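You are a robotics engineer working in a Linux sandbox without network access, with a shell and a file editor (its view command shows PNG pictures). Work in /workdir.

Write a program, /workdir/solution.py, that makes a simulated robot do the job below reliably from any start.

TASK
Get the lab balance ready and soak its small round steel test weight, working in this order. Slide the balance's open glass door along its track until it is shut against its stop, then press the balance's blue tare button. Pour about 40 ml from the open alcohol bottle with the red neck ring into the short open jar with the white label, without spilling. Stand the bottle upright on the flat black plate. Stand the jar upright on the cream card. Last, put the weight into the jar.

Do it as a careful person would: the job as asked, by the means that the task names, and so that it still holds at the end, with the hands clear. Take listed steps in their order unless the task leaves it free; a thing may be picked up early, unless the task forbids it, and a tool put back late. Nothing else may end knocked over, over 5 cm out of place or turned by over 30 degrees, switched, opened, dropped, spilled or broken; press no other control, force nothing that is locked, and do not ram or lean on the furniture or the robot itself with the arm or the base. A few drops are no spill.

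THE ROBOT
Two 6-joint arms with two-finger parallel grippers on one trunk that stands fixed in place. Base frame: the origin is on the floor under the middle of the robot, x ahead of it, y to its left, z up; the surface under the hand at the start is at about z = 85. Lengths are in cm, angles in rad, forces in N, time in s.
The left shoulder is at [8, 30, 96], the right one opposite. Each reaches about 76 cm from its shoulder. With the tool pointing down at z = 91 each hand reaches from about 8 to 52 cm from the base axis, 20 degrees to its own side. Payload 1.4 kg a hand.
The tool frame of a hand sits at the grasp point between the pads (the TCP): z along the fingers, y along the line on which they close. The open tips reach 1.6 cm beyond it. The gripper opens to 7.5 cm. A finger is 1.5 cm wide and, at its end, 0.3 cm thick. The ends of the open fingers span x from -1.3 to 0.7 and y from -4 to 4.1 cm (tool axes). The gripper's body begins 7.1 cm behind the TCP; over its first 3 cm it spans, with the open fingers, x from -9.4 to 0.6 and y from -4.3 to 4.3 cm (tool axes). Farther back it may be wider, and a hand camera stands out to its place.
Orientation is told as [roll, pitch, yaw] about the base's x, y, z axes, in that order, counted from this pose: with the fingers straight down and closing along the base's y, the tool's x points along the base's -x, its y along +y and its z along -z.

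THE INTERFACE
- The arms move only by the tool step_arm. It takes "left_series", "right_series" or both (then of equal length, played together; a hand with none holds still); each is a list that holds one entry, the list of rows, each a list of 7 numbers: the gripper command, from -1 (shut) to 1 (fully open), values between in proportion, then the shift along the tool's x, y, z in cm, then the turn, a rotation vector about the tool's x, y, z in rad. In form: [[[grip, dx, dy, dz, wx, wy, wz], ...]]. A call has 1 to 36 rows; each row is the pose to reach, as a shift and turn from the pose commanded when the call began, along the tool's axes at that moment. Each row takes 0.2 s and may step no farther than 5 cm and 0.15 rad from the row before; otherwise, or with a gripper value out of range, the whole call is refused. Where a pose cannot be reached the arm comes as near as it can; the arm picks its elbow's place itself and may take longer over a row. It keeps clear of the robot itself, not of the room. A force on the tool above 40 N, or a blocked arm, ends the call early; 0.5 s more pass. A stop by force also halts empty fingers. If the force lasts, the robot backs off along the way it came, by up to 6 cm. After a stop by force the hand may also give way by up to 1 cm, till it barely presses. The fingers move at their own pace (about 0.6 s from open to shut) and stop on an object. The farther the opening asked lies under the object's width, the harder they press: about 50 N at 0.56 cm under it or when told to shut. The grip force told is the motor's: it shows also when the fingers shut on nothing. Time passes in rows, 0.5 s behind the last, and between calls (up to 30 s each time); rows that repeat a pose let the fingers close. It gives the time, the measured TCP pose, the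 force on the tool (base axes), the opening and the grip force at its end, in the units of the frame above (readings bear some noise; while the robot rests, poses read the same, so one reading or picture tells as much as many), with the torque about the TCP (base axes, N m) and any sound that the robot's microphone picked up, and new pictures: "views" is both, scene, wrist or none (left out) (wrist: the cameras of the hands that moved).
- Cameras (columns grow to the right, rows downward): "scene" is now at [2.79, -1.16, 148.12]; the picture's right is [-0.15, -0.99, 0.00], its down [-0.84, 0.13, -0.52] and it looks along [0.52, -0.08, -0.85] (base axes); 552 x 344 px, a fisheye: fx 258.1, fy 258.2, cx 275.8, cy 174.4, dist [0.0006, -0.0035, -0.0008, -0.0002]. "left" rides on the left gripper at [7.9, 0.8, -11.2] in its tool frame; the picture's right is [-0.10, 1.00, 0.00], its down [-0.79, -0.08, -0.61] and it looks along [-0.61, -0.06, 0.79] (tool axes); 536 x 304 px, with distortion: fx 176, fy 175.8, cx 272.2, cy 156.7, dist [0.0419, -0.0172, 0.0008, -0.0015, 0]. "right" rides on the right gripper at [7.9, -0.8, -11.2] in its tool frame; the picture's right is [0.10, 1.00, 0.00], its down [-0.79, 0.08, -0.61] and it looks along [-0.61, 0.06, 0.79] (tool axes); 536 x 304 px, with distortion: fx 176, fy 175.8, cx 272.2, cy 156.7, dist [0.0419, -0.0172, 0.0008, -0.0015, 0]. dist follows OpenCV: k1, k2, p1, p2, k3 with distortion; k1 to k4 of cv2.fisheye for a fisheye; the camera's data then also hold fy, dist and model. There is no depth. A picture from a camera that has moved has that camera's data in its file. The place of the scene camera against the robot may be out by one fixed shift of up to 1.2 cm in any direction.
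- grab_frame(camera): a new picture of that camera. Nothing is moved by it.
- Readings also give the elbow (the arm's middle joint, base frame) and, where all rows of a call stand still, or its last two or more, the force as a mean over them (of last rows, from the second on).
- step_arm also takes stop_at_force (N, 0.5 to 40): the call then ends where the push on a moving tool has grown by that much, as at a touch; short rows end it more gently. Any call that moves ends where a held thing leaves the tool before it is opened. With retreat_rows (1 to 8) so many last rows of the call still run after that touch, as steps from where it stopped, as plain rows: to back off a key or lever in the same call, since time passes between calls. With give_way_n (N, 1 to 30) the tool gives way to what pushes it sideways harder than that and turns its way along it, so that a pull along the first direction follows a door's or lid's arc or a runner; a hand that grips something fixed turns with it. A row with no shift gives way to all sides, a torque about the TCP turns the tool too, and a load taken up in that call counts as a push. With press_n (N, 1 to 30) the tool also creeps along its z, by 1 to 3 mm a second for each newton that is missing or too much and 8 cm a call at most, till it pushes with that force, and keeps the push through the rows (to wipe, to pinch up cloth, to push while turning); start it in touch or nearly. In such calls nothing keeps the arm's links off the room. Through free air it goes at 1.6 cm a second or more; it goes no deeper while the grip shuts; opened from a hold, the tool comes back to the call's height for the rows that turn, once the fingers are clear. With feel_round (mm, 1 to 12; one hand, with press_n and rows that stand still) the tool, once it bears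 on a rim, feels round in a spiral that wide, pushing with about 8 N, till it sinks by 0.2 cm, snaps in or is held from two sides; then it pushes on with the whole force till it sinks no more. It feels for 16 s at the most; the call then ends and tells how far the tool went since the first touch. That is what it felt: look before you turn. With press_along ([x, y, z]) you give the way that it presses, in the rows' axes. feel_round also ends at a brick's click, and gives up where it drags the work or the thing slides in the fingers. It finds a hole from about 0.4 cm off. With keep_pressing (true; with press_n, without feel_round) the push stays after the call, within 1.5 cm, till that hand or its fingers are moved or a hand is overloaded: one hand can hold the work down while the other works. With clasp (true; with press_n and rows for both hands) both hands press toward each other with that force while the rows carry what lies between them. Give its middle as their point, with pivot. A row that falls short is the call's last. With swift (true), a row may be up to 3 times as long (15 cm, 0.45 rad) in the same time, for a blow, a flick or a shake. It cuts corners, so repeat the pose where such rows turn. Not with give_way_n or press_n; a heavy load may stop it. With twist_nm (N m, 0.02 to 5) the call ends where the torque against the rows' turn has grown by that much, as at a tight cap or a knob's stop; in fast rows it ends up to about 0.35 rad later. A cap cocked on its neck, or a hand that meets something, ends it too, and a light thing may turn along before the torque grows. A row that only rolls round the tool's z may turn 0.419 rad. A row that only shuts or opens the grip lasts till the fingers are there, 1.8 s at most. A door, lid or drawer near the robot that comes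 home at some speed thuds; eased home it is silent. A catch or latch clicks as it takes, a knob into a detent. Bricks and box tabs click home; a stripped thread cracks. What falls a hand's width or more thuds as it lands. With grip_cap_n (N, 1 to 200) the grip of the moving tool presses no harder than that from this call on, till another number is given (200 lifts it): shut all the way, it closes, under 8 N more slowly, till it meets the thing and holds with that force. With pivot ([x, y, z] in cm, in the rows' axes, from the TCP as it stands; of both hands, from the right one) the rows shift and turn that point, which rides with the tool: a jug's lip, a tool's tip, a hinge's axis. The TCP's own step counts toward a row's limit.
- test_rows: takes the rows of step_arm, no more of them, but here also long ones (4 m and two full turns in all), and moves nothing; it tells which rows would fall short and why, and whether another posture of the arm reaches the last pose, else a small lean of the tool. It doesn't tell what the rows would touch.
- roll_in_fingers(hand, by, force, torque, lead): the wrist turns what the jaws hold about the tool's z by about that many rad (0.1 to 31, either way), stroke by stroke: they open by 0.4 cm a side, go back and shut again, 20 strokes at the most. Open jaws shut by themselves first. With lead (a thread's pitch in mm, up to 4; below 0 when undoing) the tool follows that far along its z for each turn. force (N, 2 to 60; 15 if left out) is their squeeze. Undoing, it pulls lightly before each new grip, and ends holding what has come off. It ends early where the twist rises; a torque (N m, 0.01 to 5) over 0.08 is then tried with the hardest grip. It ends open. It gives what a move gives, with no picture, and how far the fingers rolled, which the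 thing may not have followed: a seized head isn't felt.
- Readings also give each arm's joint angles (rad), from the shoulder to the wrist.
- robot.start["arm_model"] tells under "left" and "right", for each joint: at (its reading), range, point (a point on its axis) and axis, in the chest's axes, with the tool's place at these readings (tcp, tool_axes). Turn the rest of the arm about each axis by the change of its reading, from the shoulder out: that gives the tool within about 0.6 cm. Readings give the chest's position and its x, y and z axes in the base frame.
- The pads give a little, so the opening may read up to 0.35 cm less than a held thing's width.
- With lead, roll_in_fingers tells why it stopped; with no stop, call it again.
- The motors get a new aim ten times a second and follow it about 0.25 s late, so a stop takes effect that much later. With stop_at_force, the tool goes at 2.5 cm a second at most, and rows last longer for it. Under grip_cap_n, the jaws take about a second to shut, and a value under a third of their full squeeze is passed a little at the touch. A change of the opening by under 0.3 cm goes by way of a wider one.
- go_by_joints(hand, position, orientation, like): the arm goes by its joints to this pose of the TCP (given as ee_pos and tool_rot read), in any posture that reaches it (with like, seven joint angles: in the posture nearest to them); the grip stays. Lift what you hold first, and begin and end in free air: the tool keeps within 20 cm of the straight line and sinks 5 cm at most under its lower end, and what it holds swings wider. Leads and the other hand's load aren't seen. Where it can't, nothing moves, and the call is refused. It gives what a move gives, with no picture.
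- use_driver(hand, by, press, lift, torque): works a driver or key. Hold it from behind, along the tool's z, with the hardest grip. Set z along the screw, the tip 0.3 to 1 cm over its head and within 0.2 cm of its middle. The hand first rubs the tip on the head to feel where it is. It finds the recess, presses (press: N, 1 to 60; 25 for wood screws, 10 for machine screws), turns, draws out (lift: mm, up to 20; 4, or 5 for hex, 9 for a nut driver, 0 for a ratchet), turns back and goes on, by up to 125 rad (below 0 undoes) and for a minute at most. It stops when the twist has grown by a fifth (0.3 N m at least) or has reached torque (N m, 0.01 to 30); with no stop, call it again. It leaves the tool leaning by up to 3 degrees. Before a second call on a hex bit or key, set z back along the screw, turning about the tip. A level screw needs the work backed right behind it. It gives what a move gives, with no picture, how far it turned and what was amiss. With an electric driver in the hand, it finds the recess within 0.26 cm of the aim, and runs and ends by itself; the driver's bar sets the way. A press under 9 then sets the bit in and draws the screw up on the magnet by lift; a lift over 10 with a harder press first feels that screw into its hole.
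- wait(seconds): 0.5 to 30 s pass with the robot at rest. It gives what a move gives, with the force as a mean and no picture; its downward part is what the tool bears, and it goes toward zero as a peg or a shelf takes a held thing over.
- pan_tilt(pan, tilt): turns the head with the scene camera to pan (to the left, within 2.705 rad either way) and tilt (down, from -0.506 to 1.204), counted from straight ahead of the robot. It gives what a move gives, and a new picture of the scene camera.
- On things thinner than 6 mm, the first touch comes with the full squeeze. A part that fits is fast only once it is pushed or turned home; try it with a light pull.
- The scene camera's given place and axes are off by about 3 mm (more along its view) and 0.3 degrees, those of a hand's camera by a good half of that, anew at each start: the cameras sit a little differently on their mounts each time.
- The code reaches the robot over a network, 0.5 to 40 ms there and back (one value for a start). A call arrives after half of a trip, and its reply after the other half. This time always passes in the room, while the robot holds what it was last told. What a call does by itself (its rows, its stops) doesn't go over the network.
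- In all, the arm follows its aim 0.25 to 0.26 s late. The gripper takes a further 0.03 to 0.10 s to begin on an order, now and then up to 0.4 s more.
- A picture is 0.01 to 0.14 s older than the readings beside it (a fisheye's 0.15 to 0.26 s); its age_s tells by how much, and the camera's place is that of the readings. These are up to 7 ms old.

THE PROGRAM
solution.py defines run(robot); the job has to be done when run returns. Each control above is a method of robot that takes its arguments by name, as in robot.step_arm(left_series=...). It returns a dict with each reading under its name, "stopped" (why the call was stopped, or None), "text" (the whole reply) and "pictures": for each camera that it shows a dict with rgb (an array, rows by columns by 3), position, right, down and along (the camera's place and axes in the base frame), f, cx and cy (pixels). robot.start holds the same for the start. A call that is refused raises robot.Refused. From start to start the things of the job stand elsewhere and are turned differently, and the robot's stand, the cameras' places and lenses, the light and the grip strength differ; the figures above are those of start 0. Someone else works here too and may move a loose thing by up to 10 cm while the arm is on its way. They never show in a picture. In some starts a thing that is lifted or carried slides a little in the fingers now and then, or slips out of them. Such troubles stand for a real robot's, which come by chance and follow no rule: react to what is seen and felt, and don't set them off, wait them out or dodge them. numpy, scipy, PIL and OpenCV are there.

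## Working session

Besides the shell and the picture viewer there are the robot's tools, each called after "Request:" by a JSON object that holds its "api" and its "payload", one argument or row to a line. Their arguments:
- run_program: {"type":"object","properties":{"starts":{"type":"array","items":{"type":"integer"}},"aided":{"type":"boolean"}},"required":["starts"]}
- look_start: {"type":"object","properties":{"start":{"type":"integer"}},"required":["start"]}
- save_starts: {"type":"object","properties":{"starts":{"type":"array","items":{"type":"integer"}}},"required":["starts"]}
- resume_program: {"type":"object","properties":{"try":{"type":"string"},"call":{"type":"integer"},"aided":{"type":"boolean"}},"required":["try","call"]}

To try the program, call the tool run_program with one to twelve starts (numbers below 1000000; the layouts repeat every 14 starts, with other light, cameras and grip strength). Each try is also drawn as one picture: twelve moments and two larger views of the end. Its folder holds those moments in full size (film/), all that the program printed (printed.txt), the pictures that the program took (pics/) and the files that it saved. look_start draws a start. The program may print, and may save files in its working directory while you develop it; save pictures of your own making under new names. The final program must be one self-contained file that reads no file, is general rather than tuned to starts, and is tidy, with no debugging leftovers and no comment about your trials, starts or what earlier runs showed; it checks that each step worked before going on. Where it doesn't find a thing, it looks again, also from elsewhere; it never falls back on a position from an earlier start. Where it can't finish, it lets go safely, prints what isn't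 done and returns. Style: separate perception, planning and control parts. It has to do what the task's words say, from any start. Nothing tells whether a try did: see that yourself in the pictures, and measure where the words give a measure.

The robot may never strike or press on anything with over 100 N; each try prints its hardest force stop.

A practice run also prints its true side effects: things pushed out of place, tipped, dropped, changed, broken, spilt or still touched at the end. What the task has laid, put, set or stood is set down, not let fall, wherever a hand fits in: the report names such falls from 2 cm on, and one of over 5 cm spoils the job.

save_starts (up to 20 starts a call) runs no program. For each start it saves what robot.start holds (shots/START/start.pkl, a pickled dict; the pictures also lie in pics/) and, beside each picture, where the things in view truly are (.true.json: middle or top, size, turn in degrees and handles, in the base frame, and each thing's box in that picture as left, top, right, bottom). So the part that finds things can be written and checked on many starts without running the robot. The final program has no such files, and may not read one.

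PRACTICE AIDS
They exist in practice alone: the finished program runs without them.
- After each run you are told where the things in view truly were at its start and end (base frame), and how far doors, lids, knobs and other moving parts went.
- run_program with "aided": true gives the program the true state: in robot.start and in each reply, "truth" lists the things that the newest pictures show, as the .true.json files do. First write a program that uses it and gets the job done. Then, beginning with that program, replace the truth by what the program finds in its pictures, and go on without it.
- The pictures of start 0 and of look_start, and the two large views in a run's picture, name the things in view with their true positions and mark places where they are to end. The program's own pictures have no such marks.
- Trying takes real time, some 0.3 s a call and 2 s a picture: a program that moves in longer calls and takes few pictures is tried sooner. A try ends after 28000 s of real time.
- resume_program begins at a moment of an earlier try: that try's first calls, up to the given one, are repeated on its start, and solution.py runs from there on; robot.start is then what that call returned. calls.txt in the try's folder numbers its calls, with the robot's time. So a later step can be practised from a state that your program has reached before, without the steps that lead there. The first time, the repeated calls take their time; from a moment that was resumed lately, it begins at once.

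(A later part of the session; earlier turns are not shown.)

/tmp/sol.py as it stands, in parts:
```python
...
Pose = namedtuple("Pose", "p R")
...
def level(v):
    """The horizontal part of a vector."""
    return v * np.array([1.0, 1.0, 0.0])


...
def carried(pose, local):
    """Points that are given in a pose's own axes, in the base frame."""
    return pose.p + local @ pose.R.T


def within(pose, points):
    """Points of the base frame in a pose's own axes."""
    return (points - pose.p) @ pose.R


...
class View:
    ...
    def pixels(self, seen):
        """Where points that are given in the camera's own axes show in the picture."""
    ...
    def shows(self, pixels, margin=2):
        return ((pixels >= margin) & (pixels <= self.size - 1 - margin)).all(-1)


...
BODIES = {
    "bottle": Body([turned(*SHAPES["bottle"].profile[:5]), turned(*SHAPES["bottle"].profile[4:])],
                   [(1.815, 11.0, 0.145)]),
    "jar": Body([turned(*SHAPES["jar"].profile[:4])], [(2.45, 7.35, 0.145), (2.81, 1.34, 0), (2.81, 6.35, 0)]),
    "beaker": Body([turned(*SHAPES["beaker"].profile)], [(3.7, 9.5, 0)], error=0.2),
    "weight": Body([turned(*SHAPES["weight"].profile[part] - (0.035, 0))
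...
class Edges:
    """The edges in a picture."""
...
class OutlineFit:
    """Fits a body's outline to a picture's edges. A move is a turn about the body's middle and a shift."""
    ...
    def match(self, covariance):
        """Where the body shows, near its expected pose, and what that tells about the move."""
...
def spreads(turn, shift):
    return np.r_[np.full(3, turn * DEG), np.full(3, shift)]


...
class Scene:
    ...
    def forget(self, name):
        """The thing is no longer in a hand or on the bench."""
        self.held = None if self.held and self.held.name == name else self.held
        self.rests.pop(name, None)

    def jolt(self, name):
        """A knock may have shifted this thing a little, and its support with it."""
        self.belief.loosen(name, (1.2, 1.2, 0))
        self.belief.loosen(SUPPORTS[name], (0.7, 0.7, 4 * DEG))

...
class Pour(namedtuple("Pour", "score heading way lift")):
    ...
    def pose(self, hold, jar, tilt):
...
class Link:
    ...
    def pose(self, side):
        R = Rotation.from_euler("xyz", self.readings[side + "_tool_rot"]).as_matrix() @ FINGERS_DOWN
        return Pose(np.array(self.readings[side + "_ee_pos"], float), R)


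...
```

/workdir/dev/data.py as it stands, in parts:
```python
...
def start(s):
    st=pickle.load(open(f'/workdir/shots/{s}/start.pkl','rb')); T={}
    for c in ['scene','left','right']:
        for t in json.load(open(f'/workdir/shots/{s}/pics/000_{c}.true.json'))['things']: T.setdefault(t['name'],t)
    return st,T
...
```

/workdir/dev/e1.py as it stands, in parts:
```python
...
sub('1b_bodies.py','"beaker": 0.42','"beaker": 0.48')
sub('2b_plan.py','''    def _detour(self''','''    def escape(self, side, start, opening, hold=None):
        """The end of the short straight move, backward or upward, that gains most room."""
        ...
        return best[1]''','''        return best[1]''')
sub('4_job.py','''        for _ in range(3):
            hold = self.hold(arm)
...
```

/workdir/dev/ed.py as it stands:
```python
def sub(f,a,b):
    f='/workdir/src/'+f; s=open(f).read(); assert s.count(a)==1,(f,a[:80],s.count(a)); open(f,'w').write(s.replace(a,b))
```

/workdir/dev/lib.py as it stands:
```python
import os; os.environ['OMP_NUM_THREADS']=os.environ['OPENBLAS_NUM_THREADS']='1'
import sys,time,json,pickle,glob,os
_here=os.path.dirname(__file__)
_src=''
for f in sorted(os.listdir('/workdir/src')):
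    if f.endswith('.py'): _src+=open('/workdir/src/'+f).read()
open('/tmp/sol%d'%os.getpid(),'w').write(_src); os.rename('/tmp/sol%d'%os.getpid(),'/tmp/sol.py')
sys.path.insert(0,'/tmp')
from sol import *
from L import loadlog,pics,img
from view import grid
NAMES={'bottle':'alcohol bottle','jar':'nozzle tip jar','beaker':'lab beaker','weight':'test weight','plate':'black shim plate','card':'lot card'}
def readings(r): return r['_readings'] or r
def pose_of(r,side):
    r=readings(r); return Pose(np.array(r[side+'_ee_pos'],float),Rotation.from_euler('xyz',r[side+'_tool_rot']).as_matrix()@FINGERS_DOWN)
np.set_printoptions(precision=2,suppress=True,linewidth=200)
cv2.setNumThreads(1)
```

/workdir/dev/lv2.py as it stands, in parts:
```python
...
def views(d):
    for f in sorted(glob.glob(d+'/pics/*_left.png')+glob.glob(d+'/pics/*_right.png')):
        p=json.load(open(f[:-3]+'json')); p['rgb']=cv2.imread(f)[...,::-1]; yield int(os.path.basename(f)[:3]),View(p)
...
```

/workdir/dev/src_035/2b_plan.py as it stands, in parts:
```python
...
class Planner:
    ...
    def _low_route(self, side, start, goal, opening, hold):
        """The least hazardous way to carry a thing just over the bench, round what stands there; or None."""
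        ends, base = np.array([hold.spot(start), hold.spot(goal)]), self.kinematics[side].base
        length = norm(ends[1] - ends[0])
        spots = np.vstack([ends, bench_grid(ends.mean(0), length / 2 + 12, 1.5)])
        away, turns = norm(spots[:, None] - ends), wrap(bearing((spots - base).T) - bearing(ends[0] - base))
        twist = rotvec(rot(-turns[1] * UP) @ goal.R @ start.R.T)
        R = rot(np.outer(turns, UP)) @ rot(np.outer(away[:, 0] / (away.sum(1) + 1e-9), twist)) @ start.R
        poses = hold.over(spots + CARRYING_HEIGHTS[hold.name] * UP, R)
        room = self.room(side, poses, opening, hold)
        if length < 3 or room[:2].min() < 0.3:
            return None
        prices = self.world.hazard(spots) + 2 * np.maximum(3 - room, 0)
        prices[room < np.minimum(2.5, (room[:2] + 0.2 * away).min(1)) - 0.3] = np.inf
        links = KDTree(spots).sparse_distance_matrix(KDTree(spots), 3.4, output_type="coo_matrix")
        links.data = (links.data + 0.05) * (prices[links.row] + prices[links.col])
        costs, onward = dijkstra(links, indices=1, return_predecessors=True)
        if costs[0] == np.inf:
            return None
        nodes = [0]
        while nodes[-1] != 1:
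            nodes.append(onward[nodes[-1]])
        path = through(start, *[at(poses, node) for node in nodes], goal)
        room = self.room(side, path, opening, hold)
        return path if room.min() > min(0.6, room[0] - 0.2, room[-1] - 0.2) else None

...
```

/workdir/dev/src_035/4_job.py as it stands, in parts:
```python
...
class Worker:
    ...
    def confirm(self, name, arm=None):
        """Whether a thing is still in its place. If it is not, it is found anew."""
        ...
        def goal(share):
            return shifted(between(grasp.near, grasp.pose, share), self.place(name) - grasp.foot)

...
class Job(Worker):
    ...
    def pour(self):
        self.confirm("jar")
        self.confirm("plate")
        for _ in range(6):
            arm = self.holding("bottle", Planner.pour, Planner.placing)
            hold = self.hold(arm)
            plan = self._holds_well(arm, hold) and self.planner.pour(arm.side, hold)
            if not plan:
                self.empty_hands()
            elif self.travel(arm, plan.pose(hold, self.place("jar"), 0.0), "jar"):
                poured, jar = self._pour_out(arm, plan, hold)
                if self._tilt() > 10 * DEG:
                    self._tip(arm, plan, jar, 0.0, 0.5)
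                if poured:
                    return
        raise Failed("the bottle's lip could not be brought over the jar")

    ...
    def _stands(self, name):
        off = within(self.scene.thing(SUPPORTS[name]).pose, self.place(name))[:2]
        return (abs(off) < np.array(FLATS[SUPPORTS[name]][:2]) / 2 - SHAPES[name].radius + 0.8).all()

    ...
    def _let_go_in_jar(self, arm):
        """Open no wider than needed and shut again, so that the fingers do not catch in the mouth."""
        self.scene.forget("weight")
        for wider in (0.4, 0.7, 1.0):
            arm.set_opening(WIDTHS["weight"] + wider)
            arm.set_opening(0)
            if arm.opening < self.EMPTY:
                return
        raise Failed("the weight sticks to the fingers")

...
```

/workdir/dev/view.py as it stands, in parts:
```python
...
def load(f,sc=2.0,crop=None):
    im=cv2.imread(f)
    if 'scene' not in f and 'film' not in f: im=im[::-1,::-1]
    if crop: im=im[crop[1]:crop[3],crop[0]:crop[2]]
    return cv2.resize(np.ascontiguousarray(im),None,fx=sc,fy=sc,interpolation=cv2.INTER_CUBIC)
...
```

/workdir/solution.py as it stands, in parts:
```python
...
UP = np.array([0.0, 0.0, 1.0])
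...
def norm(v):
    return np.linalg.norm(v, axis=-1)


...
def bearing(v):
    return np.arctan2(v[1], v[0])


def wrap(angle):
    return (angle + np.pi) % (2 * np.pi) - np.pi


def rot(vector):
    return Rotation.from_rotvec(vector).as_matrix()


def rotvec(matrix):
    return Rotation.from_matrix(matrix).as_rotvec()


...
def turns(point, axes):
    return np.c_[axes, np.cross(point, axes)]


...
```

```bash
cd /workdir && export MALLOC_TRIM_THRESHOLD_=1000000000 MALLOC_MMAP_THRESHOLD_=1000000000 && cat > /tmp/e2.py <<'EOF'
import sys; sys.path.insert(0,'/workdir/dev')
from ed import sub
sub('4_job.py','''        self.scene.forget("weight")
''','''        self.scene.forget("weight")
        self.scene.jolt("jar")
''')
sub('4_job.py','''        for _ in range(6):
            self.confirm(support)
            if not self.scene.held and self.confirm(name) and self._stands(name):
                return
''','''        for _ in range(6):
            self.confirm(support)
            if not self.scene.held and (self.confirm(name) or self.confirm(name)) and self._stands(name):
                return
''')
EOF
python3 /tmp/e2.py; cd dev; python3 t13.py 020
```

```text
021_start19    L5  l lean 42 fall 3.9 wtilt 4 off -0.3 0.1 | jar moved 0.2 (fwd 0.2) tilt 0 | w end tilt 0
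030_start2     L2  l lean 37 fall 3.9 wtilt 0 off -0.2 0.1 | jar moved 0.1 (fwd -0.1) tilt 0 | w end tilt 0
020_start1     L1  l lean 32 fall 4.0 wtilt 0 off 0.0 0.0 | jar moved 0.0 (fwd 0.0) tilt 0 | w end tilt 0
021_start15    L1  l lean 32 fall 4.0 wtilt 0 off -0.2 0.0 | jar moved 0.3 (fwd -0.3) tilt 0 | w end tilt 0
027_start1     L1  l lean 32 fall 4.0 wtilt 2 off -0.2 0.0 | jar moved 0.0 (fwd 0.0) tilt 0 | w end tilt 0
035_start116   L4  l lean 33 fall 4.0 wtilt 1 off -0.0 0.1 | jar moved 0.0 (fwd 0.0) tilt 0 | w end tilt 0
035_start121   L9  l lean 31 fall 4.0 wtilt 1 off -0.1 -0.0 | jar moved 0.1 (fwd 0.0) tilt 0 | w end tilt 0
021_start17    L3  l lean 33 fall 4.1 wtilt 0 off 0.1 -0.1 | jar moved 0.0 (fwd 0.0) tilt 0 | w end tilt 0
024_start17    L3  l lean 33 fall 4.1 wtilt 0 off -0.1 -0.0 | jar moved 0.1 (fwd 0.0) tilt 0 | w end tilt 0
025_start18    L4  l lean 32 fall 4.1 wtilt 1 off 0.0 -0.1 | jar moved 1.2 (fwd 0.6) tilt 12 | w end tilt 0
029_start5     L5  l lean 43 fall 4.1 wtilt 0 off 0.0 0.0 | jar moved 0.0 (fwd 0.0) tilt 0 | w end tilt 0
035_start113   L1  l lean 32 fall 4.1 wtilt 1 off 0.0 0.0 | jar moved 0.0 (fwd 0.0) tilt 0 | w end tilt 0
035_start114   L2  l lean 37 fall 4.1 wtilt 1 off -0.3 0.0 | jar moved 0.0 (fwd 0.0) tilt 0 | w end tilt 0
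035_start118   L6  l lean 34 fall 4.1 wtilt 1 off -0.4 -0.0 | jar moved 0.0 (fwd 0.0) tilt 0 | w end tilt 0
020_start4     L4  l lean 30 fall 4.2 wtilt 1 off 0.0 -0.1 | jar moved 0.1 (fwd 0.0) tilt 0 | w end tilt 0
021_start20    L6  l lean 33 fall 4.2 wtilt 0 off 0.0 0.0 | jar moved 0.3 (fwd -0.3) tilt 0 | w end tilt 0
021_start22    L8  l lean 29 fall 4.2 wtilt 0 off 0.1 -0.0 | jar moved 0.1 (fwd 0.0) tilt 0 | w end tilt 0
021_start41    L13 r lean 33 fall 4.2 wtilt 1 off -0.1 -0.0 | jar moved 0.0 (fwd 0.0) tilt 0 | w end tilt 0
025_start25    L11 l lean 33 fall 4.2 wtilt 1 off -0.1 -0.2 | jar moved 0.0 (fwd 0.0) tilt 0 | w end tilt 0
029_start2     L2  l lean 39 fall 4.2 wtilt 0 off -0.2 0.1 | jar moved 0.0 (fwd 0.0) tilt 0 | w end tilt 0
030_start5     L5  l lean 43 fall 4.2 wtilt 0 off 0.1 0.1 | jar moved 0.0 (fwd 0.0) tilt 0 | w end tilt 0
035_start120   L8  l lean 29 fall 4.2 wtilt 0 off 0.3 -0.1 | jar moved 0.0 (fwd 0.0) tilt 0 | w end tilt 0
020_start14    L0  l lean 33 fall 4.3 wtilt 0 off 0.2 0.1 | jar moved 0.0 (fwd 0.0) tilt 0 | w end tilt 0
021_start16    L2  l lean 36 fall 4.3 wtilt 1 off 0.1 -0.1 | jar moved 0.0 (fwd 0.0) tilt 0 | w end tilt 0
021_start23    L9  l lean 31 fall 4.3 wtilt 0 off 0.1 0.0 | jar moved 0.0 (fwd 0.0) tilt 0 | w end tilt 0
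025_start28    L0  l lean 32 fall 4.3 wtilt 0 off 0.3 0.1 | jar moved 0.2 (fwd -0.1) tilt 1 | w end tilt 41
025_start37    L9  l lean 31 fall 4.3 wtilt 0 off -0.1 0.0 | jar moved 0.1 (fwd -0.1) tilt 0 | w end tilt 0
027_start4     L4  l lean 33 fall 4.3 wtilt 0 off -0.4 -0.1 | jar moved 0.4 (fwd 0.4) tilt 0 | w end tilt 0
030_start3     L3  l lean 33 fall 4.3 wtilt 0 off 0.0 0.0 | jar moved 0.0 (fwd 0.0) tilt 0 | w end tilt 0
035_start109   L11 l lean 32 fall 4.3 wtilt 0 off -0.1 0.1 | jar moved 0.2 (fwd -0.1) tilt 0 | w end tilt 0
035_start115   L3  l lean 32 fall 4.3 wtilt 0 off 0.1 -0.1 | jar moved 0.1 (fwd 0.1) tilt 0 | w end tilt 0
030_start8     L8  l lean 29 fall 4.4 wtilt 0 off 0.2 0.1 | jar moved 0.0 (fwd 0.0) tilt 0 | w end tilt 0
035_start112   L0  l lean 33 fall 4.4 wtilt 0 off -0.0 0.1 | jar moved 0.2 (fwd 0.1) tilt 0 | w end tilt 0
020_start11    L11 l lean 32 fall 4.5 wtilt 0 off 0.1 0.1 | jar moved 0.1 (fwd 0.1) tilt 0 | w end tilt 0
025_start26    L12 l lean 52 fall 4.5 wtilt 0 off 0.1 -0.0 | jar moved 0.2 (fwd 0.2) tilt 0 | w end tilt 0
021_start21    L7  l lean 53 fall 4.6 wtilt 1 off 0.3 0.1 | jar moved 0.1 (fwd 0.1) tilt 0 | w end tilt 0
035_start110   L12 l lean 53 fall 4.6 wtilt 0 off 0.2 -0.1 | jar moved 0.0 (fwd 0.0) tilt 0 | w end tilt 0
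025_start55    L13 r lean 41 fall 4.7 wtilt 0 off 0.1 0.0 | jar moved 0.0 (fwd 0.0) tilt 0 | w end tilt 0
020_start12    L12 l lean 54 fall 4.8 wtilt 1 off 0.1 -0.0 | jar moved 0.0 (fwd 0.0) tilt 0 | w end tilt 0
027_start12    L12 l lean 52 fall 5.0 wtilt 0 off -0.1 -0.1 | jar moved 0.3 (fwd 0.2) tilt 0 | w end tilt 0
035_start119   L7  l lean 53 fall 5.0 wtilt 0 off 0.2 -0.1 | jar moved 1.9 (fwd 1.8) tilt 6 | w end tilt 0
035_start117   L5  l lean 40 fall 5.1 wtilt 4 off 0.1 -0.1 | jar moved 1.6 (fwd -1.6) tilt 1 | w end tilt 90
```

```bash
cd /workdir && export MALLOC_TRIM_THRESHOLD_=1000000000 MALLOC_MMAP_THRESHOLD_=1000000000 && cat > /tmp/e3.py <<'EOF'
import sys; sys.path.insert(0,'/workdir/dev')
from ed import sub
sub('4_job.py','''            if not self.scene.held and (self.confirm(name) or self.confirm(name)) and self._stands(name):
                return
''','''            if not self.scene.held:
                self.confirm(name)
                if self._stands(name):
                    return
''')
sub('2b_plan.py','''        away, turns = norm(spots[:, None] - ends), wrap(bearing((spots - base).T) - bearing(ends[0] - base))
        twist = rotvec(rot(-turns[1] * UP) @ goal.R @ start.R.T)
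        R = rot(np.outer(turns, UP)) @''','''        away, swept = norm(spots[:, None] - ends), wrap(bearing((spots - base).T) - bearing(ends[0] - base))
        twist = rotvec(rot(-swept[1] * UP) @ goal.R @ start.R.T)
        R = rot(np.outer(swept, UP)) @''')
EOF
python3 /tmp/e3.py; ./build.sh; awk 'length>120{print FILENAME": "FNR}' solution.py
for s in 112 113 114 115 116 117 118 119 120 121 109 110; do echo $s $(grep "POUR" runs/035_start$s/log.txt | tail -1 | cut -c1-80) "|" $(grep "_pour_out" runs/035_start$s/log.txt | grep -o "tilt [0-9.]* z [0-9.]* true [0-9]*" | tail -2 | tr '\n' ' '); done; cat dev/lv2.py dev/lv4.py
```

```text
2447 solution.py
112 109 POUR (True, array([49.75, 17.26, 85. ])) 2.06 28.74 73.74 2.3 tilt 81.29 | tilt 81.3 z 10.62 true 81 tilt 81.3 z 10.62 true 81
113 108 POUR (True, array([58.01, 13.97, 85. ])) 0.59 55.24 120.24 3.3 tilt 81.2 | tilt 81.2 z 12.03 true 81 tilt 81.2 z 12.05 true 81
114 102 POUR (True, array([51.7 , 13.97, 85. ])) 2.04 58.79 113.79 2.8 tilt 81.2 | tilt 81.2 z 11.10 true 81 tilt 81.2 z 11.10 true 81
115 107 POUR (True, array([45.62, 17.3 , 85. ])) 2.13 80.02 125.02 2.3 tilt 81.3 | tilt 81.3 z 10.41 true 82 tilt 81.3 z 10.40 true 82
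116 117 POUR (True, array([50.61, 32.77, 85. ])) 2.06 48.59 93.59 2.3 tilt 81.53 | tilt 81.5 z 10.69 true 81 tilt 81.5 z 10.69 true 81
117 139 POUR (True, array([53.95, 11.8 , 85. ])) 1.98 56.07 111.07 2.8 tilt 81.14 | tilt 81.1 z 10.97 true 81 tilt 81.1 z 10.97 true 81
118 109 POUR (True, array([53.12, 12. , 85. ])) 2.1 56.72 111.72 2.8 tilt 81.17 | tilt 81.2 z 10.86 true 81 tilt 81.2 z 10.86 true 81
119 110 POUR (True, array([48.11, 3.13, 85. ])) 2.25 68.13 113.13 2.3 tilt 81.06 | tilt 81.1 z 10.48 true 82 tilt 81.1 z 10.50 true 82
120 121 POUR (True, array([54.32, 18.46, 85. ])) 1.03 60.11 125.11 3.3 tilt 81.2 | tilt 81.2 z 11.99 true 81 tilt 81.2 z 11.98 true 81
121 106 POUR (True, array([50.53, 20.94, 85. ])) 2.07 33.48 78.48 2.3 tilt 81.14 | tilt 81.2 z 10.60 true 81 tilt 81.1 z 10.59 true 81
109 120 POUR (True, array([51.32, 25.29, 85. ])) 1.63 39.09 84.09 2.8 tilt 81.48 | tilt 81.5 z 11.15 true 82 tilt 81.5 z 11.15 true 82
110 114 POUR (True, array([55.43, 14.28, 85. ])) 1.45 56.75 121.75 3.3 tilt 81.35 | tilt 81.3 z 11.21 true 81 tilt 81.3 z 11.20 true 81
# lv2.py : liquid levels from the pics of clean runs.  args: PREFIX start:bx,by:ex,ey ...
from lib import *
def unwrap(view,cam,pose,r,top,label=''):
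    e=within(pose,cam.p); a0=bearing(e); half=np.arccos(r/norm(level(e)))*.95
    A,Z=np.meshgrid(a0+np.linspace(-half,half,130),np.arange(top,-.01,-.025))
    px=view.pixels(within(cam,carried(pose,np.stack([r*np.cos(A),r*np.sin(A),Z],-1))))
    im=cv2.remap(np.float32(view.rgb[...,::-1]),np.float32(px),None,cv2.INTER_CUBIC)
    im=np.uint8(np.clip(128+3.0*(im-cv2.GaussianBlur(im,(0,0),40)),0,255))
    for z in range(int(top)+1):
        y=int((top-z)/.025); cv2.line(im,(0,y),(8,y),(0,255,255),1); cv2.putText(im,str(z),(9,y+4),0,.35,(0,255,255),1)
    cv2.putText(im,label,(25,12),0,.45,(0,255,0),1); return im
def views(d):
    for f in sorted(glob.glob(d+'/pics/*_left.png')+glob.glob(d+'/pics/*_right.png')):
        p=json.load(open(f[:-3]+'json')); p['rgb']=cv2.imread(f)[...,::-1]; yield int(os.path.basename(f)[:3]),View(p)
def best(vs,name,foot):
    out=[]
    for i,v in vs:
        if not 15<norm(v.pose.p-foot)<25 or not v.shows(v.pixels(within(v.pose,foot+np.array([[0,0,0],[0,0,12.]]))),10).all(): continue
        m=OutlineFit(Edges(v),v.pose,BODIES[name],Pose(foot,np.eye(3)),lambda p:np.zeros(len(p),bool)).match(np.diag(spreads(2.5,1.0)**2))
        if m.pose.R[2,2]>.99: out.append((m.quality,i,v,m.pose))
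    return max(out,key=lambda o:o[0])
if __name__=='__main__':
    rows=[[],[]]
    for a in sys.argv[2:]:
        s,b,e=a.split(':'); b,e=[np.array(x.split(','),float) for x in (b,e)]
        vs=list(views(f'/workdir/runs/{sys.argv[1]}_start{s}')); n=len(vs)
        for row,part,foot in ((rows[0],vs[n//8:n*2//5],np.r_[b,85]),(rows[1],vs[n*3//5:],np.r_[e,85.3])):
            q,i,v,pose=best(part,'bottle',foot); print(s,i,'%.2f'%q,end=' | '); row.append(unwrap(v,v.pose,pose,3.0,9,f'{s} #{i}'))
    cv2.imwrite('/tmp/v.png',np.vstack([np.hstack(r) for r in rows]))
# lv4.py run:start:ex,ey ... zoomed level of the bottle on the plate
from lv2 import *
def strip(view,pose,r,lo,hi,label):
    cam=view.pose; e=within(pose,cam.p); a0=bearing(e); half=np.arccos(r/norm(level(e)))*.9; st=.0125
    A,Z=np.meshgrid(a0+np.linspace(-half,half,150),np.arange(hi,lo-.001,-st))
    px=view.pixels(within(cam,carried(pose,np.stack([r*np.cos(A),r*np.sin(A),Z],-1))))
    im=cv2.remap(np.float32(view.rgb[...,::-1]),np.float32(px),None,cv2.INTER_CUBIC)
    im=np.uint8(np.clip(128+3.5*(im-cv2.GaussianBlur(im,(0,0),30)),0,255))
    for z in np.arange(lo,hi+.01,.1):
        y=int(round((hi-z)/st)); big=abs(z*2-round(z*2))<.01; cv2.line(im,(0,y),(10 if big else 4,y),(0,255,255),1)
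        if big: cv2.putText(im,'%.1f'%z,(11,y+4),0,.35,(0,255,255),1)
    cv2.putText(im,label,(38,12),0,.4,(0,255,0),1); return im
row=[]
for a in sys.argv[1:]:
    r,s,e=a.split(':'); e=np.array(e.split(','),float)
    vs=list(views(f'/workdir/runs/{r}_start{s}')); n=len(vs)
    q,i,v,pose=best(vs[n*3//5:],'bottle',np.r_[e,85.3]); row.append(strip(v,pose,2.95,4,8,f'{r} {s} #{i}'))
cv2.imwrite('/tmp/v.png',np.hstack(row))
```

```bash
cd /workdir && sed -n 30,75p runs/035_start117/log.txt | cut -c1-200; echo; grep -n "recover" runs/035_start118/log.txt | head -3; awk '/stand/' runs/035_start118/log.txt | head -60 | cut -c1-190
```

```text
 49 tare/_press_button:2275/align L jar+52 bal+69 car+99 bot+73 pla+95 bea+80 but+87 | d 0.06 0.0 | car[ 0.3 -0. ] pla[ 0.3 -0.1] bot[ 0.3 -0.1] jar[0.4 0. ] button -0.0
 53 tare/_press_button:2275/align L jar+49 bal?46 car+99 bot+69 pla+94 bea+80 but+89 | d 0.06 0.0 | car[ 0.3 -0. ] pla[ 0.3 -0.1] bot[ 0.3 -0.1] jar[0.4 0. ] button -0.0
 53   align True [-0.02  0.05 -0.13] [0.02 0.27 0.07]
 55 !! tare/_press_button:2278 None ['heard: click']
 57   press True
 58 pour/confirm S jar+72 car+93 wei+77 pla+88 bot+62 bal+93 bea+67 but+73 kno+66 | car[ 0.3 -0. ] pla[ 0.3 -0.1] bot[ 0.3 -0.1] jar[0.4 0.1] wei[ 0.2 -0.1]
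 58   TAKE bottle right 4.26 head 12.41 lean 68.0
 62 pour/holding/travel/confirm R fin+88 pla+89 bot+69 bal+80 bea+53 kno+95 | d 0.09 0.3 | pla[ 0.4 -0.1] bot[ 0.3 -0.1]
 64 pour/holding/travel/confirm R fin+93 pla+94 bot+63 car+97 jar+62 bal+75 bea+62 kno+94 | d 0.04 0.1 | car[ 0.3 -0. ] pla[ 0.4 -0.1] bot[ 0.4 -0.1] jar[0.4 0.1]
 66 pour/holding/_grip:2130/align/confirm R fin+94 pla+97 bot+76 car+98 bal+84 bea+59 kno+97 | d 0.16 0.1 | car[ 0.3 -0. ] pla[ 0.4 -0.1] bot[ 0.3 -0.1]
 66   align True [0.06 0.15 0.09] [0.07 0.03 0.4 ]
 70 pour/holding/_grip:2133/align/confirm R fin+88 bot+79 bal+86 bea+49 kno+96 | d 0.20 0.1 | bot[ 0.3 -0.1]
 73 pour/holding/_grip:2133/align/confirm R fin+90 bot+78 bal+88 bea+56 kno+96 | d 0.13 0.1 | bot[ 0.3 -0.1]
 73   align True [ 0.07 -0.07 -0.15] [-0.29  0.22 -0.3 ]
 77 pour/holding/_grip:2133/align/confirm R fin+80 bot+86 bal!62 bea?43 kno+89 | d 0.09 0.1 | bot[ 0.3 -0.1]
 77   align True [ 0.04 -0.08 -0.1 ] [-0.02  0.03 -0.12]
 80 pour/holding/_grip:2138 R bot+67 bal+83 kno+88 | d 0.06 0.1 | tilt 1.9 z 0.26 true 0 err [ 0.09 -0.03  0.26] | 
 85   find bottle scene True [ 66.54 -16.98  85.  ] [ 66.57 -16.75  85.  ] 0.0 [0.63 1.  ]
 86 pour/confirm S car+93 jar+72 wei+70 pla+89 bot+61 bal+92 bea+67 but+93 kno+64 | car[ 0.2 -0. ] pla[ 0.4 -0.1] bot[ 0.3 -0. ] jar[0.4 0.1] wei[ 0.2 -0.1]
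 86   TAKE bottle right 4.29 head 12.36 lean 68.0
 88 pour/holding/travel/confirm R fin+92 pla+93 bot+73 car?96 bal+79 bea+61 kno+95 | d 0.12 0.1 | pla[ 0.3 -0.1] bot[ 0.3 -0.1]
 90 pour/holding/travel/confirm R fin+92 pla+93 bot+70 car+97 jar?69 bal+79 bea+64 kno+95 | d 0.05 0.1 | car[ 0.2 -0. ] pla[ 0.4 -0.1] bot[ 0.3 -0.1]
 92 pour/holding/_grip:2130/align/confirm R fin+92 pla+97 bot+78 car+99 bal+80 bea+63 kno+97 | d 0.15 0.0 | car[ 0.2 -0. ] pla[ 0.4 -0.1] bot[ 0.3 -0.1]
 92   align True [0.19 0.2  0.01] [ 0.21 -0.3   0.08]
 96 pour/holding/_grip:2133/align/confirm R fin+89 bot+80 bal+86 bea+62 kno+95 | d 0.10 0.1 | bot[ 0.2 -0.1]
 96   align True [ 0.14  0.05 -0.06] [-0.16 -0.03 -0.08]
100 pour/holding/_grip:2133/align/confirm R fin+81 bot+84 bal+83 bea?44 kno+87 | d 0.11 0.0 | bot[ 0.2 -0.1]
100   align True [ 0.04 -0.06 -0.12] [-0.33  0.03 -0.37]
103 pour/holding/_grip:2138 R bot+85 bal+81 bea?51 kno+89 | d 0.09 0.1 | tilt 1.3 z 1.52 true 1 err [ 0.26 -0.12  0.11] | 
105 pour/travel/_carry R bot+82 bal+85 kno+95 | d 0.11 0.1 | tilt 0.8 z 2.42 true 1 err [0.23 0.14 0.12] | 
107 pour/travel/_carry R bot+85 car+99 jar+68 bal+79 | d 0.11 0.0 | tilt 1.2 z 2.04 true 1 err [0.3  0.03 0.14] | car[0.2 0. ] jar[0.3 0.1]
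109 pour/travel/_carry R bot+75 car+99 jar+67 bal+76 | d 0.06 0.0 | tilt 0.7 z 2.14 true 1 err [ 0.21 -0.03  0.14] | car[0.2 0. ] jar[0.3 0.1]
111 pour/travel/confirm R bot+73 car+99 jar+68 bal+76 wei+78 | d 0.05 0.0 | tilt 0.8 z 2.24 true 1 err [0.22 0.03 0.04] | car[0.2 0. ] jar[0.3 0.1] wei[ 0.2 -0.1]
113 pour/travel/_carry R bot+69 car+99 jar+63 bal+86 wei+75 | d 0.08 0.0 | tilt 0.6 z 1.84 true 1 err [0.21 0.02 0.04] | car[0.2 0. ] jar[0.3 0.1] wei[ 0.3 -0.1]
116 pour/_pour_out:2321/align/confirm R bot+66 car?99 jar+64 bal+91 wei+62 | d 0.04 0.0 | tilt 0.3 z 2.06 true 0 err [0.23 0.11 0.06] | jar[0.3 0.1] wei[ 0.3 -0.1]
116   align True [-0.04  0.03 -0.15] [-0.25 -0.06  0.26]
118 pour/_pour_out:2321/align/confirm R bot+80 car+99 jar+60 wei+79 bal?78 | d 0.08 0.1 | tilt 34.6 z 6.32 true 35 err [ 0.12  0.1  -0.01] | car[0.2 0. ] jar[0.3 0. ] wei[ 0.3 -0. ]
118   align True [-0.06  0.21 -0.13] [0.33 0.2  0.03]
120 pour/_pour_out:2321/align/confirm R bot+76 car+99 jar+59 bal+69 kno+87 | d 0.06 0.1 | tilt 55.0 z 8.08 true 55 err [ 0.16  0.08 -0.04] | car[ 0.2 -0. ] jar[0.3 0. ]
120   align True [-0.04  0.15 -0.2 ] [-0.06  0.22  0.35]
125 pour/_pour_out:2321/align/confirm R bot+78 car+98 jar?69 bal+77 kno+82 | d 0.23 0.1 | tilt 70.9 z 9.22 true 71 err [ 0.24 -0.03  0.02] | car[ 0.2 -0. ]
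126 pour/_pour_out:2321/align/confirm S wei+74 pla!58 bal+91 bea+68 but!44 kno+65 | tilt 70.9 z 9.22 true 71 err [ 0.24 -0.02 -0.08] | wei[ 0.3 -0. ]
126   find plate scene False [ 56.57 -20.29  85.  ]   [0.58 0.75]
126   find jar scene False [53.95 11.81 85.  ]   [0. 0.]
130 pour/_pour_out:2321/align/confirm R bot+76 car+99 jar?69 bal+77 kno+79 | d 0.06 0.0 | tilt 71.0 z 9.30 true 71 err [ 0.15  0.08 -0.01] | car[ 0.2 -0. ]
131 pour/_pour_out:2321/align/confirm S wei+74 pla!55 bal+91 bea+68 but!42 kno+64 | tilt 71.0 z 9.30 true 71 err [ 0.15  0.09 -0.01] | wei[ 0.3 -0.1]

111 stand:2341/confirm S car+86 jar+66 pla+97 wei+75 bal+90 bea!46 but+93 kno+71 | tilt 0.9 z 2.95 true 1 err [-0.04 -0.31  0.05] | car[ 0.  -0.1] pla[ 0.2 -0.1] jar[ 0. -0.] wei[-0.  -0.1]
113 stand:2354/travel/_carry R bot+73 car+97 jar+68 bal+83 | d 0.14 0.0 | tilt 0.6 z 2.08 true 0 err [-0.08 -0.18  0.08] | car[ 0.  -0.1] jar[ 0. -0.]
115 stand:2354/travel/_carry R bot+76 car+94 jar+68 bal+83 | d 0.08 0.0 | tilt 0.7 z 2.06 true 1 err [-0.03 -0.24  0.06] | car[ 0.  -0.1] jar[ 0. -0.]
117 stand:2354/travel/_carry R bot+73 car+98 jar+66 bal+73 | d 0.03 0.0 | tilt 0.7 z 2.38 true 1 err [-0.07 -0.21  0.08] | car[ 0.  -0.1] jar[ 0. -0.]
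119 stand:2354/travel/confirm R bot+82 car+99 jar+71 bal+74 | d 0.03 0.1 | tilt 0.4 z 2.30 true 0 err [-0.14 -0.25  0.1 ] | car[ 0.  -0.1] jar[ 0. -0.]
120 stand:2354/travel/confirm S car+85 jar+65 pla+90 wei+75 bal+92 bea?45 but+93 kno+70 | tilt 0.4 z 2.30 true 0 err [-0.13 -0.26  0.1 ] | car[ 0.  -0.1] pla[ 0.2 -0.1] jar[ 0. -0.] wei[-0. 
122 stand:2354/travel/_carry R bot+81 pla?98 car?99 jar+73 bal+74 bea+61 kno+96 | d 0.13 0.1 | tilt 0.1 z 2.32 true 0 err [-0.09 -0.19  0.12] | jar[ 0.1 -0. ]
124 stand:2354/align/confirm R bot+80 pla?99 bal+75 bea+70 kno+97 | d 0.05 0.0 | tilt 0.2 z 2.42 true 0 err [-0.08 -0.23  0.12] | 
125 stand:2354/align/confirm S car+85 jar+67 pla+95 wei+75 bal+92 but+93 kno+70 | tilt 0.2 z 2.42 true 0 err [-0.18 -0.23  0.12] | car[ 0.  -0.1] pla[ 0.2 -0.1] jar[ 0.1 -0. ] wei[-0.  -0.1]
129 stand:2355/set_down:2160/align R bot+79 pla+85 bal+78 bea+58 kno+96 | d 0.08 0.0 | tilt 0.3 z 1.20 true 0 err [-0.17 -0.18  0.1 ] | pla[ 0.2 -0.1]
131 stand:2355/set_down:2163 R bot+80 pla+80 jar?58 bal+76 bea+57 kno+95 | d 0.08 0.1 | tilt 0.4 z 0.40 true 0 err [-0.25 -0.03  0.1 ] | pla[ 0.2 -0.1]
135 stand:2356/confirm R fin+94 pla+92 bot+77 car+98 jar+64 bal+85 bea+64 kno+98 | d 0.10 0.0 | car[0. 0.] pla[0.3 0.1] bot[-0.2 -0.1] jar[0.1 0.1]
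136 stand:2341/confirm S car+85 jar+67 bot+62 pla+81 wei+75 bal+92 bea+55 but+93 kno+70 | car[-0.1 -0. ] pla[0.2 0. ] bot[-0.2 -0.1] jar[0.  0.1] wei[-0.1  0. ]
140 stand:2344/holding/travel/confirm L fin+93 wei+80 jar+59 car+97 bal+83 but+79 | d 0.09 0.1 | car[-0.  0.] jar[-0.   0.1] wei[-0.1  0. ]
142 stand:2344/holding/travel/confirm L fin+95 wei+76 jar+56 car+92 bal+77 pla+93 bot+70 bea+83 | d 0.04 0.1 | car[-0.1 -0. ] pla[0.1 0. ] bot[-0.1 -0.1] jar[-0.1  0. ] wei[-0.1  0. ]
144 stand:2344/holding/_grip:2130/align/confirm L fin+84 jar+58 wei+70 car+94 pla+89 bal+82 bot+72 bea+75 | d 0.08 0.1 | car[-0.1 -0. ] pla[0.1 0. ] bot[-0.1 -0.1] jar[-0.1  0. ] wei[-0.1  0
146 stand:2344/holding/_grip:2133/align/confirm L fin+78 jar+52 wei+74 car+95 bal+81 pla+91 bot+69 bea+84 | d 0.09 0.1 | car[-0.1  0. ] pla[0.1 0. ] bot[-0.1 -0. ] jar[-0.1  0. ] wei[-0.2  0
149 stand:2344/holding/_grip:2133/align/confirm L fin+76 jar+56 car+97 bal?79 pla+89 bot+69 bea+81 | d 0.03 0.0 | car[-0.1 -0. ] pla[0.1 0. ] bot[-0.1 -0. ] jar[-0.1  0. ]
152 stand:2344/holding/_grip:2138 L jar+59 car+97 bal+75 pla+90 bot+70 bea+78 | d 0.13 0.1 | tilt 0.2 z 0.33 true 0 err [ 0.13 -0.03 -0.07] | car[-0.1 -0. ] pla[0.1 0. ] bot[-0.1 -0. ]
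158 stand:2341/confirm S car+85 jar+68 bot+69 pla+85 wei+74 bal+92 bea+70 but+94 kno+70 | car[-0.1 -0. ] pla[0.1 0. ] bot[-0.1 -0. ] jar[0.2 0. ] wei[-0.2  0. ]
160 stand:2344/holding/travel/confirm L fin+89 wei+79 jar+61 car+93 bal+86 but+80 | d 0.03 0.1 | car[-0.1 -0. ] jar[ 0. -0.] wei[-0.2  0. ]
162 stand:2344/holding/travel/confirm L fin+95 wei+73 jar+61 car+92 bal+68 pla+96 bot+70 bea+80 | d 0.05 0.0 | car[-0.1 -0. ] pla[0.1 0. ] bot[-0.1 -0. ] jar[ 0. -0.] wei[-0.1  0. ]
165 stand:2344/holding/_grip:2130/align/confirm L fin+77 jar+61 wei+71 car+93 pla+86 bal+77 bot+71 bea+67 | d 0.09 0.1 | car[-0.1 -0. ] pla[0.1 0. ] bot[-0.1 -0. ] jar[ 0. -0.] wei[-0.1 -0. 
169 stand:2344/holding/_grip:2133/align/confirm L fin+79 jar+59 wei+60 car+95 bal+83 pla+86 bot+72 bea+82 | d 0.13 0.1 | car[-0.1 -0. ] pla[0.1 0. ] bot[-0.1 -0. ] jar[-0. -0.] wei[-0.2  0. 
172 stand:2344/holding/_grip:2133/align/confirm L fin+75 jar+60 car+96 bal?86 pla+90 bot+68 bea+83 | d 0.09 0.1 | car[-0.1  0. ] pla[0.1 0. ] bot[-0.1 -0. ] jar[-0. -0.]
175 stand:2344/holding/_grip:2138 L jar+63 car+98 bal+73 pla+90 bot+71 bea+73 | d 0.11 0.1 | tilt 0.5 z 2.11 true 0 err [-0.02  0.04  0.01] | car[-0.1  0. ] pla[0.1 0. ] bot[-0.1 -0. ]
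177 stand:2354/travel/_carry L jar+58 car+91 bal+73 pla+84 bot+71 bea+85 | d 0.18 0.0 | tilt 0.7 z 2.39 true 1 err [ 0.13 -0.16 -0.11] | car[-0.2  0. ] pla[0.1 0. ] bot[-0.1 -0. ]
179 stand:2354/travel/confirm L jar+55 car+98 pla+90 bot+71 bal+81 bea+89 | d 0.07 0.0 | tilt 0.3 z 2.29 true 0 err [ 0.1  -0.09 -0.11] | car[-0.2  0. ] pla[0.1 0. ] bot[-0.1 -0. ]
181 stand:2354/travel/_carry L jar+56 car?31 pla+87 bot+73 bal+81 bea+77 | d 0.09 0.1 | tilt 1.7 z -0.10 true 1 err [ 0.07 -0.01 -0.2 ] | pla[ 0.1 -0. ] bot[-0.1 -0. ]
187 stand:2341/confirm S car!25 jar+63 pla+86 bot+65 wei+79 bal+92 bea+69 but+94 kno+70 | pla[ 0.1 -0. ] bot[-0.1 -0. ] jar[ 0.1 -0.1] wei[-0.2 -0. ]
189 stand:2344/holding/travel/confirm L fin+90 wei+84 car+95 jar+63 bal+76 pla+93 bot+77 bea+84 but+86 | d 0.04 0.0 | car[-0.2  0. ] pla[ 0.1 -0. ] bot[-0.1 -0. ] jar[ 0.  -0.2] wei[-0.2 -0.
191 stand:2344/holding/travel/confirm L fin+85 wei+83 car+95 jar+56 bal+84 pla+93 bot+69 bea+85 | d 0.06 0.0 | car[-0.2  0.1] pla[ 0.1 -0. ] bot[-0.1 -0. ] jar[ 0.  -0.2] wei[-0.2 -0. ]
193 stand:2344/holding/_grip:2130/align/confirm L fin+97 car+95 jar+64 pla+93 bot+84 bal+85 bea+69 | d 0.06 0.0 | car[-0.2  0.1] pla[0.1 0. ] bot[-0.1 -0. ] jar[ 0.  -0.2]
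196 stand:2344/holding/_grip:2133/align/confirm L fin+93 car+97 jar+61 pla+95 bot+74 bal+91 bea+75 | d 0.05 0.0 | car[-0.2  0.1] pla[0.1 0. ] bot[-0.1 -0. ] jar[-0.  -0.2]
200 stand:2344/holding/_grip:2133/align/confirm L fin+90 car+98 jar+43 pla+85 bot+63 bal+77 bea+81 | d 0.10 0.1 | car[-0.1  0.1] pla[0.1 0. ] bot[-0.1 -0. ] jar[-0.  -0.2]
203 stand:2344/holding/_grip:2138 L jar+51 car+99 pla+86 bot+71 bal+85 bea+80 | d 0.05 0.1 | tilt 0.3 z 2.10 true 1 err [-0.04 -0.07 -0.1 ] | car[-0.1  0.1] pla[0.1 0. ] bot[-0.1 -0. ]
205 stand:2354/travel/_carry L jar+54 car+98 pla+94 bot+78 bal+77 bea+68 kno+77 | d 0.13 0.1 | tilt 0.3 z 2.35 true 1 err [-0.07 -0.07 -0.15] | car[-0.2  0.1] pla[0.1 0. ] bot[-0.1 -0. ]
208 stand:2354/align/confirm L jar+49 car+98 pla+84 bot?72 bal+77 bea+76 kno+76 | d 0.13 0.1 | tilt 0.3 z 2.06 true 1 err [-0.01 -0.04 -0.14] | car[-0.2  0.1] pla[0.1 0. ]
211 stand:2355/set_down:2160/align L jar+47 car+97 pla+89 bot?75 bal+80 bea+71 kno+77 | d 0.07 0.0 | tilt 0.2 z 0.85 true 1 err [-0.02 -0.05 -0.15] | car[-0.2  0.1] pla[0.1 0. ]
213 stand:2355/set_down:2163 L jar+50 car+96 pla+90 bot?72 bal+82 bea+71 kno+70 | d 0.05 0.0 | tilt 0.1 z -0.05 true 1 err [-0.03 -0.13 -0.15] | car[-0.2  0.1] pla[0.1 0. ]
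217 stand:2356/confirm L fin+95 jar+66 car+92 pla+90 bot+57 bal+86 bea?73 | d 0.02 0.0 | car[-0.2  0.1] pla[0. 0.] bot[-0.2 -0.1] jar[ 0.1 -0.1]
```

```bash
cd /workdir/dev && export MALLOC_TRIM_THRESHOLD_=1000000000 MALLOC_MMAP_THRESHOLD_=1000000000 && ls ../runs/035_start112/pics | head -3; A=$(python3 - <<'EOF'
import pickle
out=[]
for s in (112,113,115,116,117,118,119,121,109,110):
    L=pickle.load(open(f'/workdir/runs/035_start{s}/log.pkl','rb'))
    c=[t['centre'] for x in L for t in x[1].get('truth',[]) if t['name']=='alcohol bottle'][-1]
    out.append(f'035:{s}:{c[0]},{c[1]}')
print(' '.join(out))
EOF
); echo $A; python3 lv4.py $A
```

```text
000_left.json
000_left.png
000_right.json
035:112:48.6,-8.6 035:113:52.3,-16.9 035:115:45.7,-20.7 035:116:56.9,-4.5 035:117:56.6,-20.2 035:118:57.3,-17.3 035:119:50.2,-29.8 035:121:59.1,-3.2 035:109:49.3,-12.9 035:110:58.3,-22.7Traceback (most recent call last):
  File "/workdir/dev/lv4.py", line 17, in <module>
    q,i,v,pose=best(vs[n*3//5:],'bottle',np.r_[e,85.3]); row.append(strip(v,pose,2.95,4,8,f'{r} {s} #{i}'))
               ~~~~^^^^^^^^^^^^^^^^^^^^^^^^^^^^^^^^^^^^
  File "/workdir/dev/lv2.py", line 21, in best
    return max(out,key=lambda o:o[0])
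ValueError: max() iterable argument is empty
```

```bash
cd /workdir/dev && export MALLOC_TRIM_THRESHOLD_=1000000000 MALLOC_MMAP_THRESHOLD_=1000000000 && cat > lv5.py <<'EOF'
# lv5.py RUN start... : level of the bottle on the plate; its place is read from the last head picture's fit or given as start:x,y
from lv2 import *
import re
def strip(view,pose,r,lo,hi,label):
    cam=view.pose; e=within(pose,cam.p); a0=bearing(e); half=np.arccos(r/norm(level(e)))*.9; st=.0125
    A,Z=np.meshgrid(a0+np.linspace(-half,half,150),np.arange(hi,lo-.001,-st))
    px=view.pixels(within(cam,carried(pose,np.stack([r*np.cos(A),r*np.sin(A),Z],-1))))
    im=cv2.remap(np.float32(view.rgb[...,::-1]),np.float32(px),None,cv2.INTER_CUBIC)
    im=np.uint8(np.clip(128+3.5*(im-cv2.GaussianBlur(im,(0,0),30)),0,255))
    for z in np.arange(lo,hi+.01,.1):
        y=int(round((hi-z)/st)); big=abs(z*2-round(z*2))<.01; cv2.line(im,(0,y),(10 if big else 4,y),(0,255,255),1)
        if big: cv2.putText(im,'%.1f'%z,(11,y+4),0,.35,(0,255,255),1)
    cv2.putText(im,label,(38,12),0,.4,(0,255,0),1); return im
row=[]
for a in sys.argv[2:]:
    s,e=a.split(':'); e=np.array(e.split(','),float); d=f'/workdir/runs/{sys.argv[1]}_start{s}'
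    vs=list(views(d)); n=len(vs); foot=np.r_[e,85.3]; out=[]
    for i,v in vs[n*2//5:]:
        if not 15<norm(v.pose.p-foot)<27 or not v.shows(v.pixels(within(v.pose,foot+np.array([[0,0,0],[0,0,12.]]))),10).all(): continue
        m=OutlineFit(Edges(v),v.pose,BODIES['bottle'],Pose(foot,np.eye(3)),lambda p:np.zeros(len(p),bool)).match(np.diag(spreads(2.5,1.0)**2))
        if m.pose.R[2,2]>.99: out.append((i,m.quality,v,m.pose))
    if not out: print(s,'none'); continue
    good=[o for o in out if o[1]>max(x[1] for x in out)-.12]; i,q,v,pose=good[-1]
    print(s,i,'%.2f'%q,end=' | '); row.append(strip(v,pose,2.95,4,7,f'{s} #{i}'))
half=(len(row)+1)//2; row+=[row[0]*0]*(2*half-len(row))
cv2.imwrite('/tmp/v.png',np.vstack([np.hstack(row[:half]),np.hstack(row[half:])]))
EOF
python3 lv5.py 035 112:48.6,-8.6 113:52.3,-16.9 115:45.7,-20.7 116:56.9,-4.5 117:56.6,-20.2 118:57.3,-17.3 119:50.2,-29.8 121:59.1,-3.2 109:49.3,-12.9 110:58.3,-22.7
```

```text
112 157 0.72 | 113 165 0.77 | 115 167 0.80 | 116 175 0.62 | 117 200 0.80 | 118 162 0.77 | 119 170 0.76 | 121 159 0.80 | 109 none
110 174 0.69 | 
```

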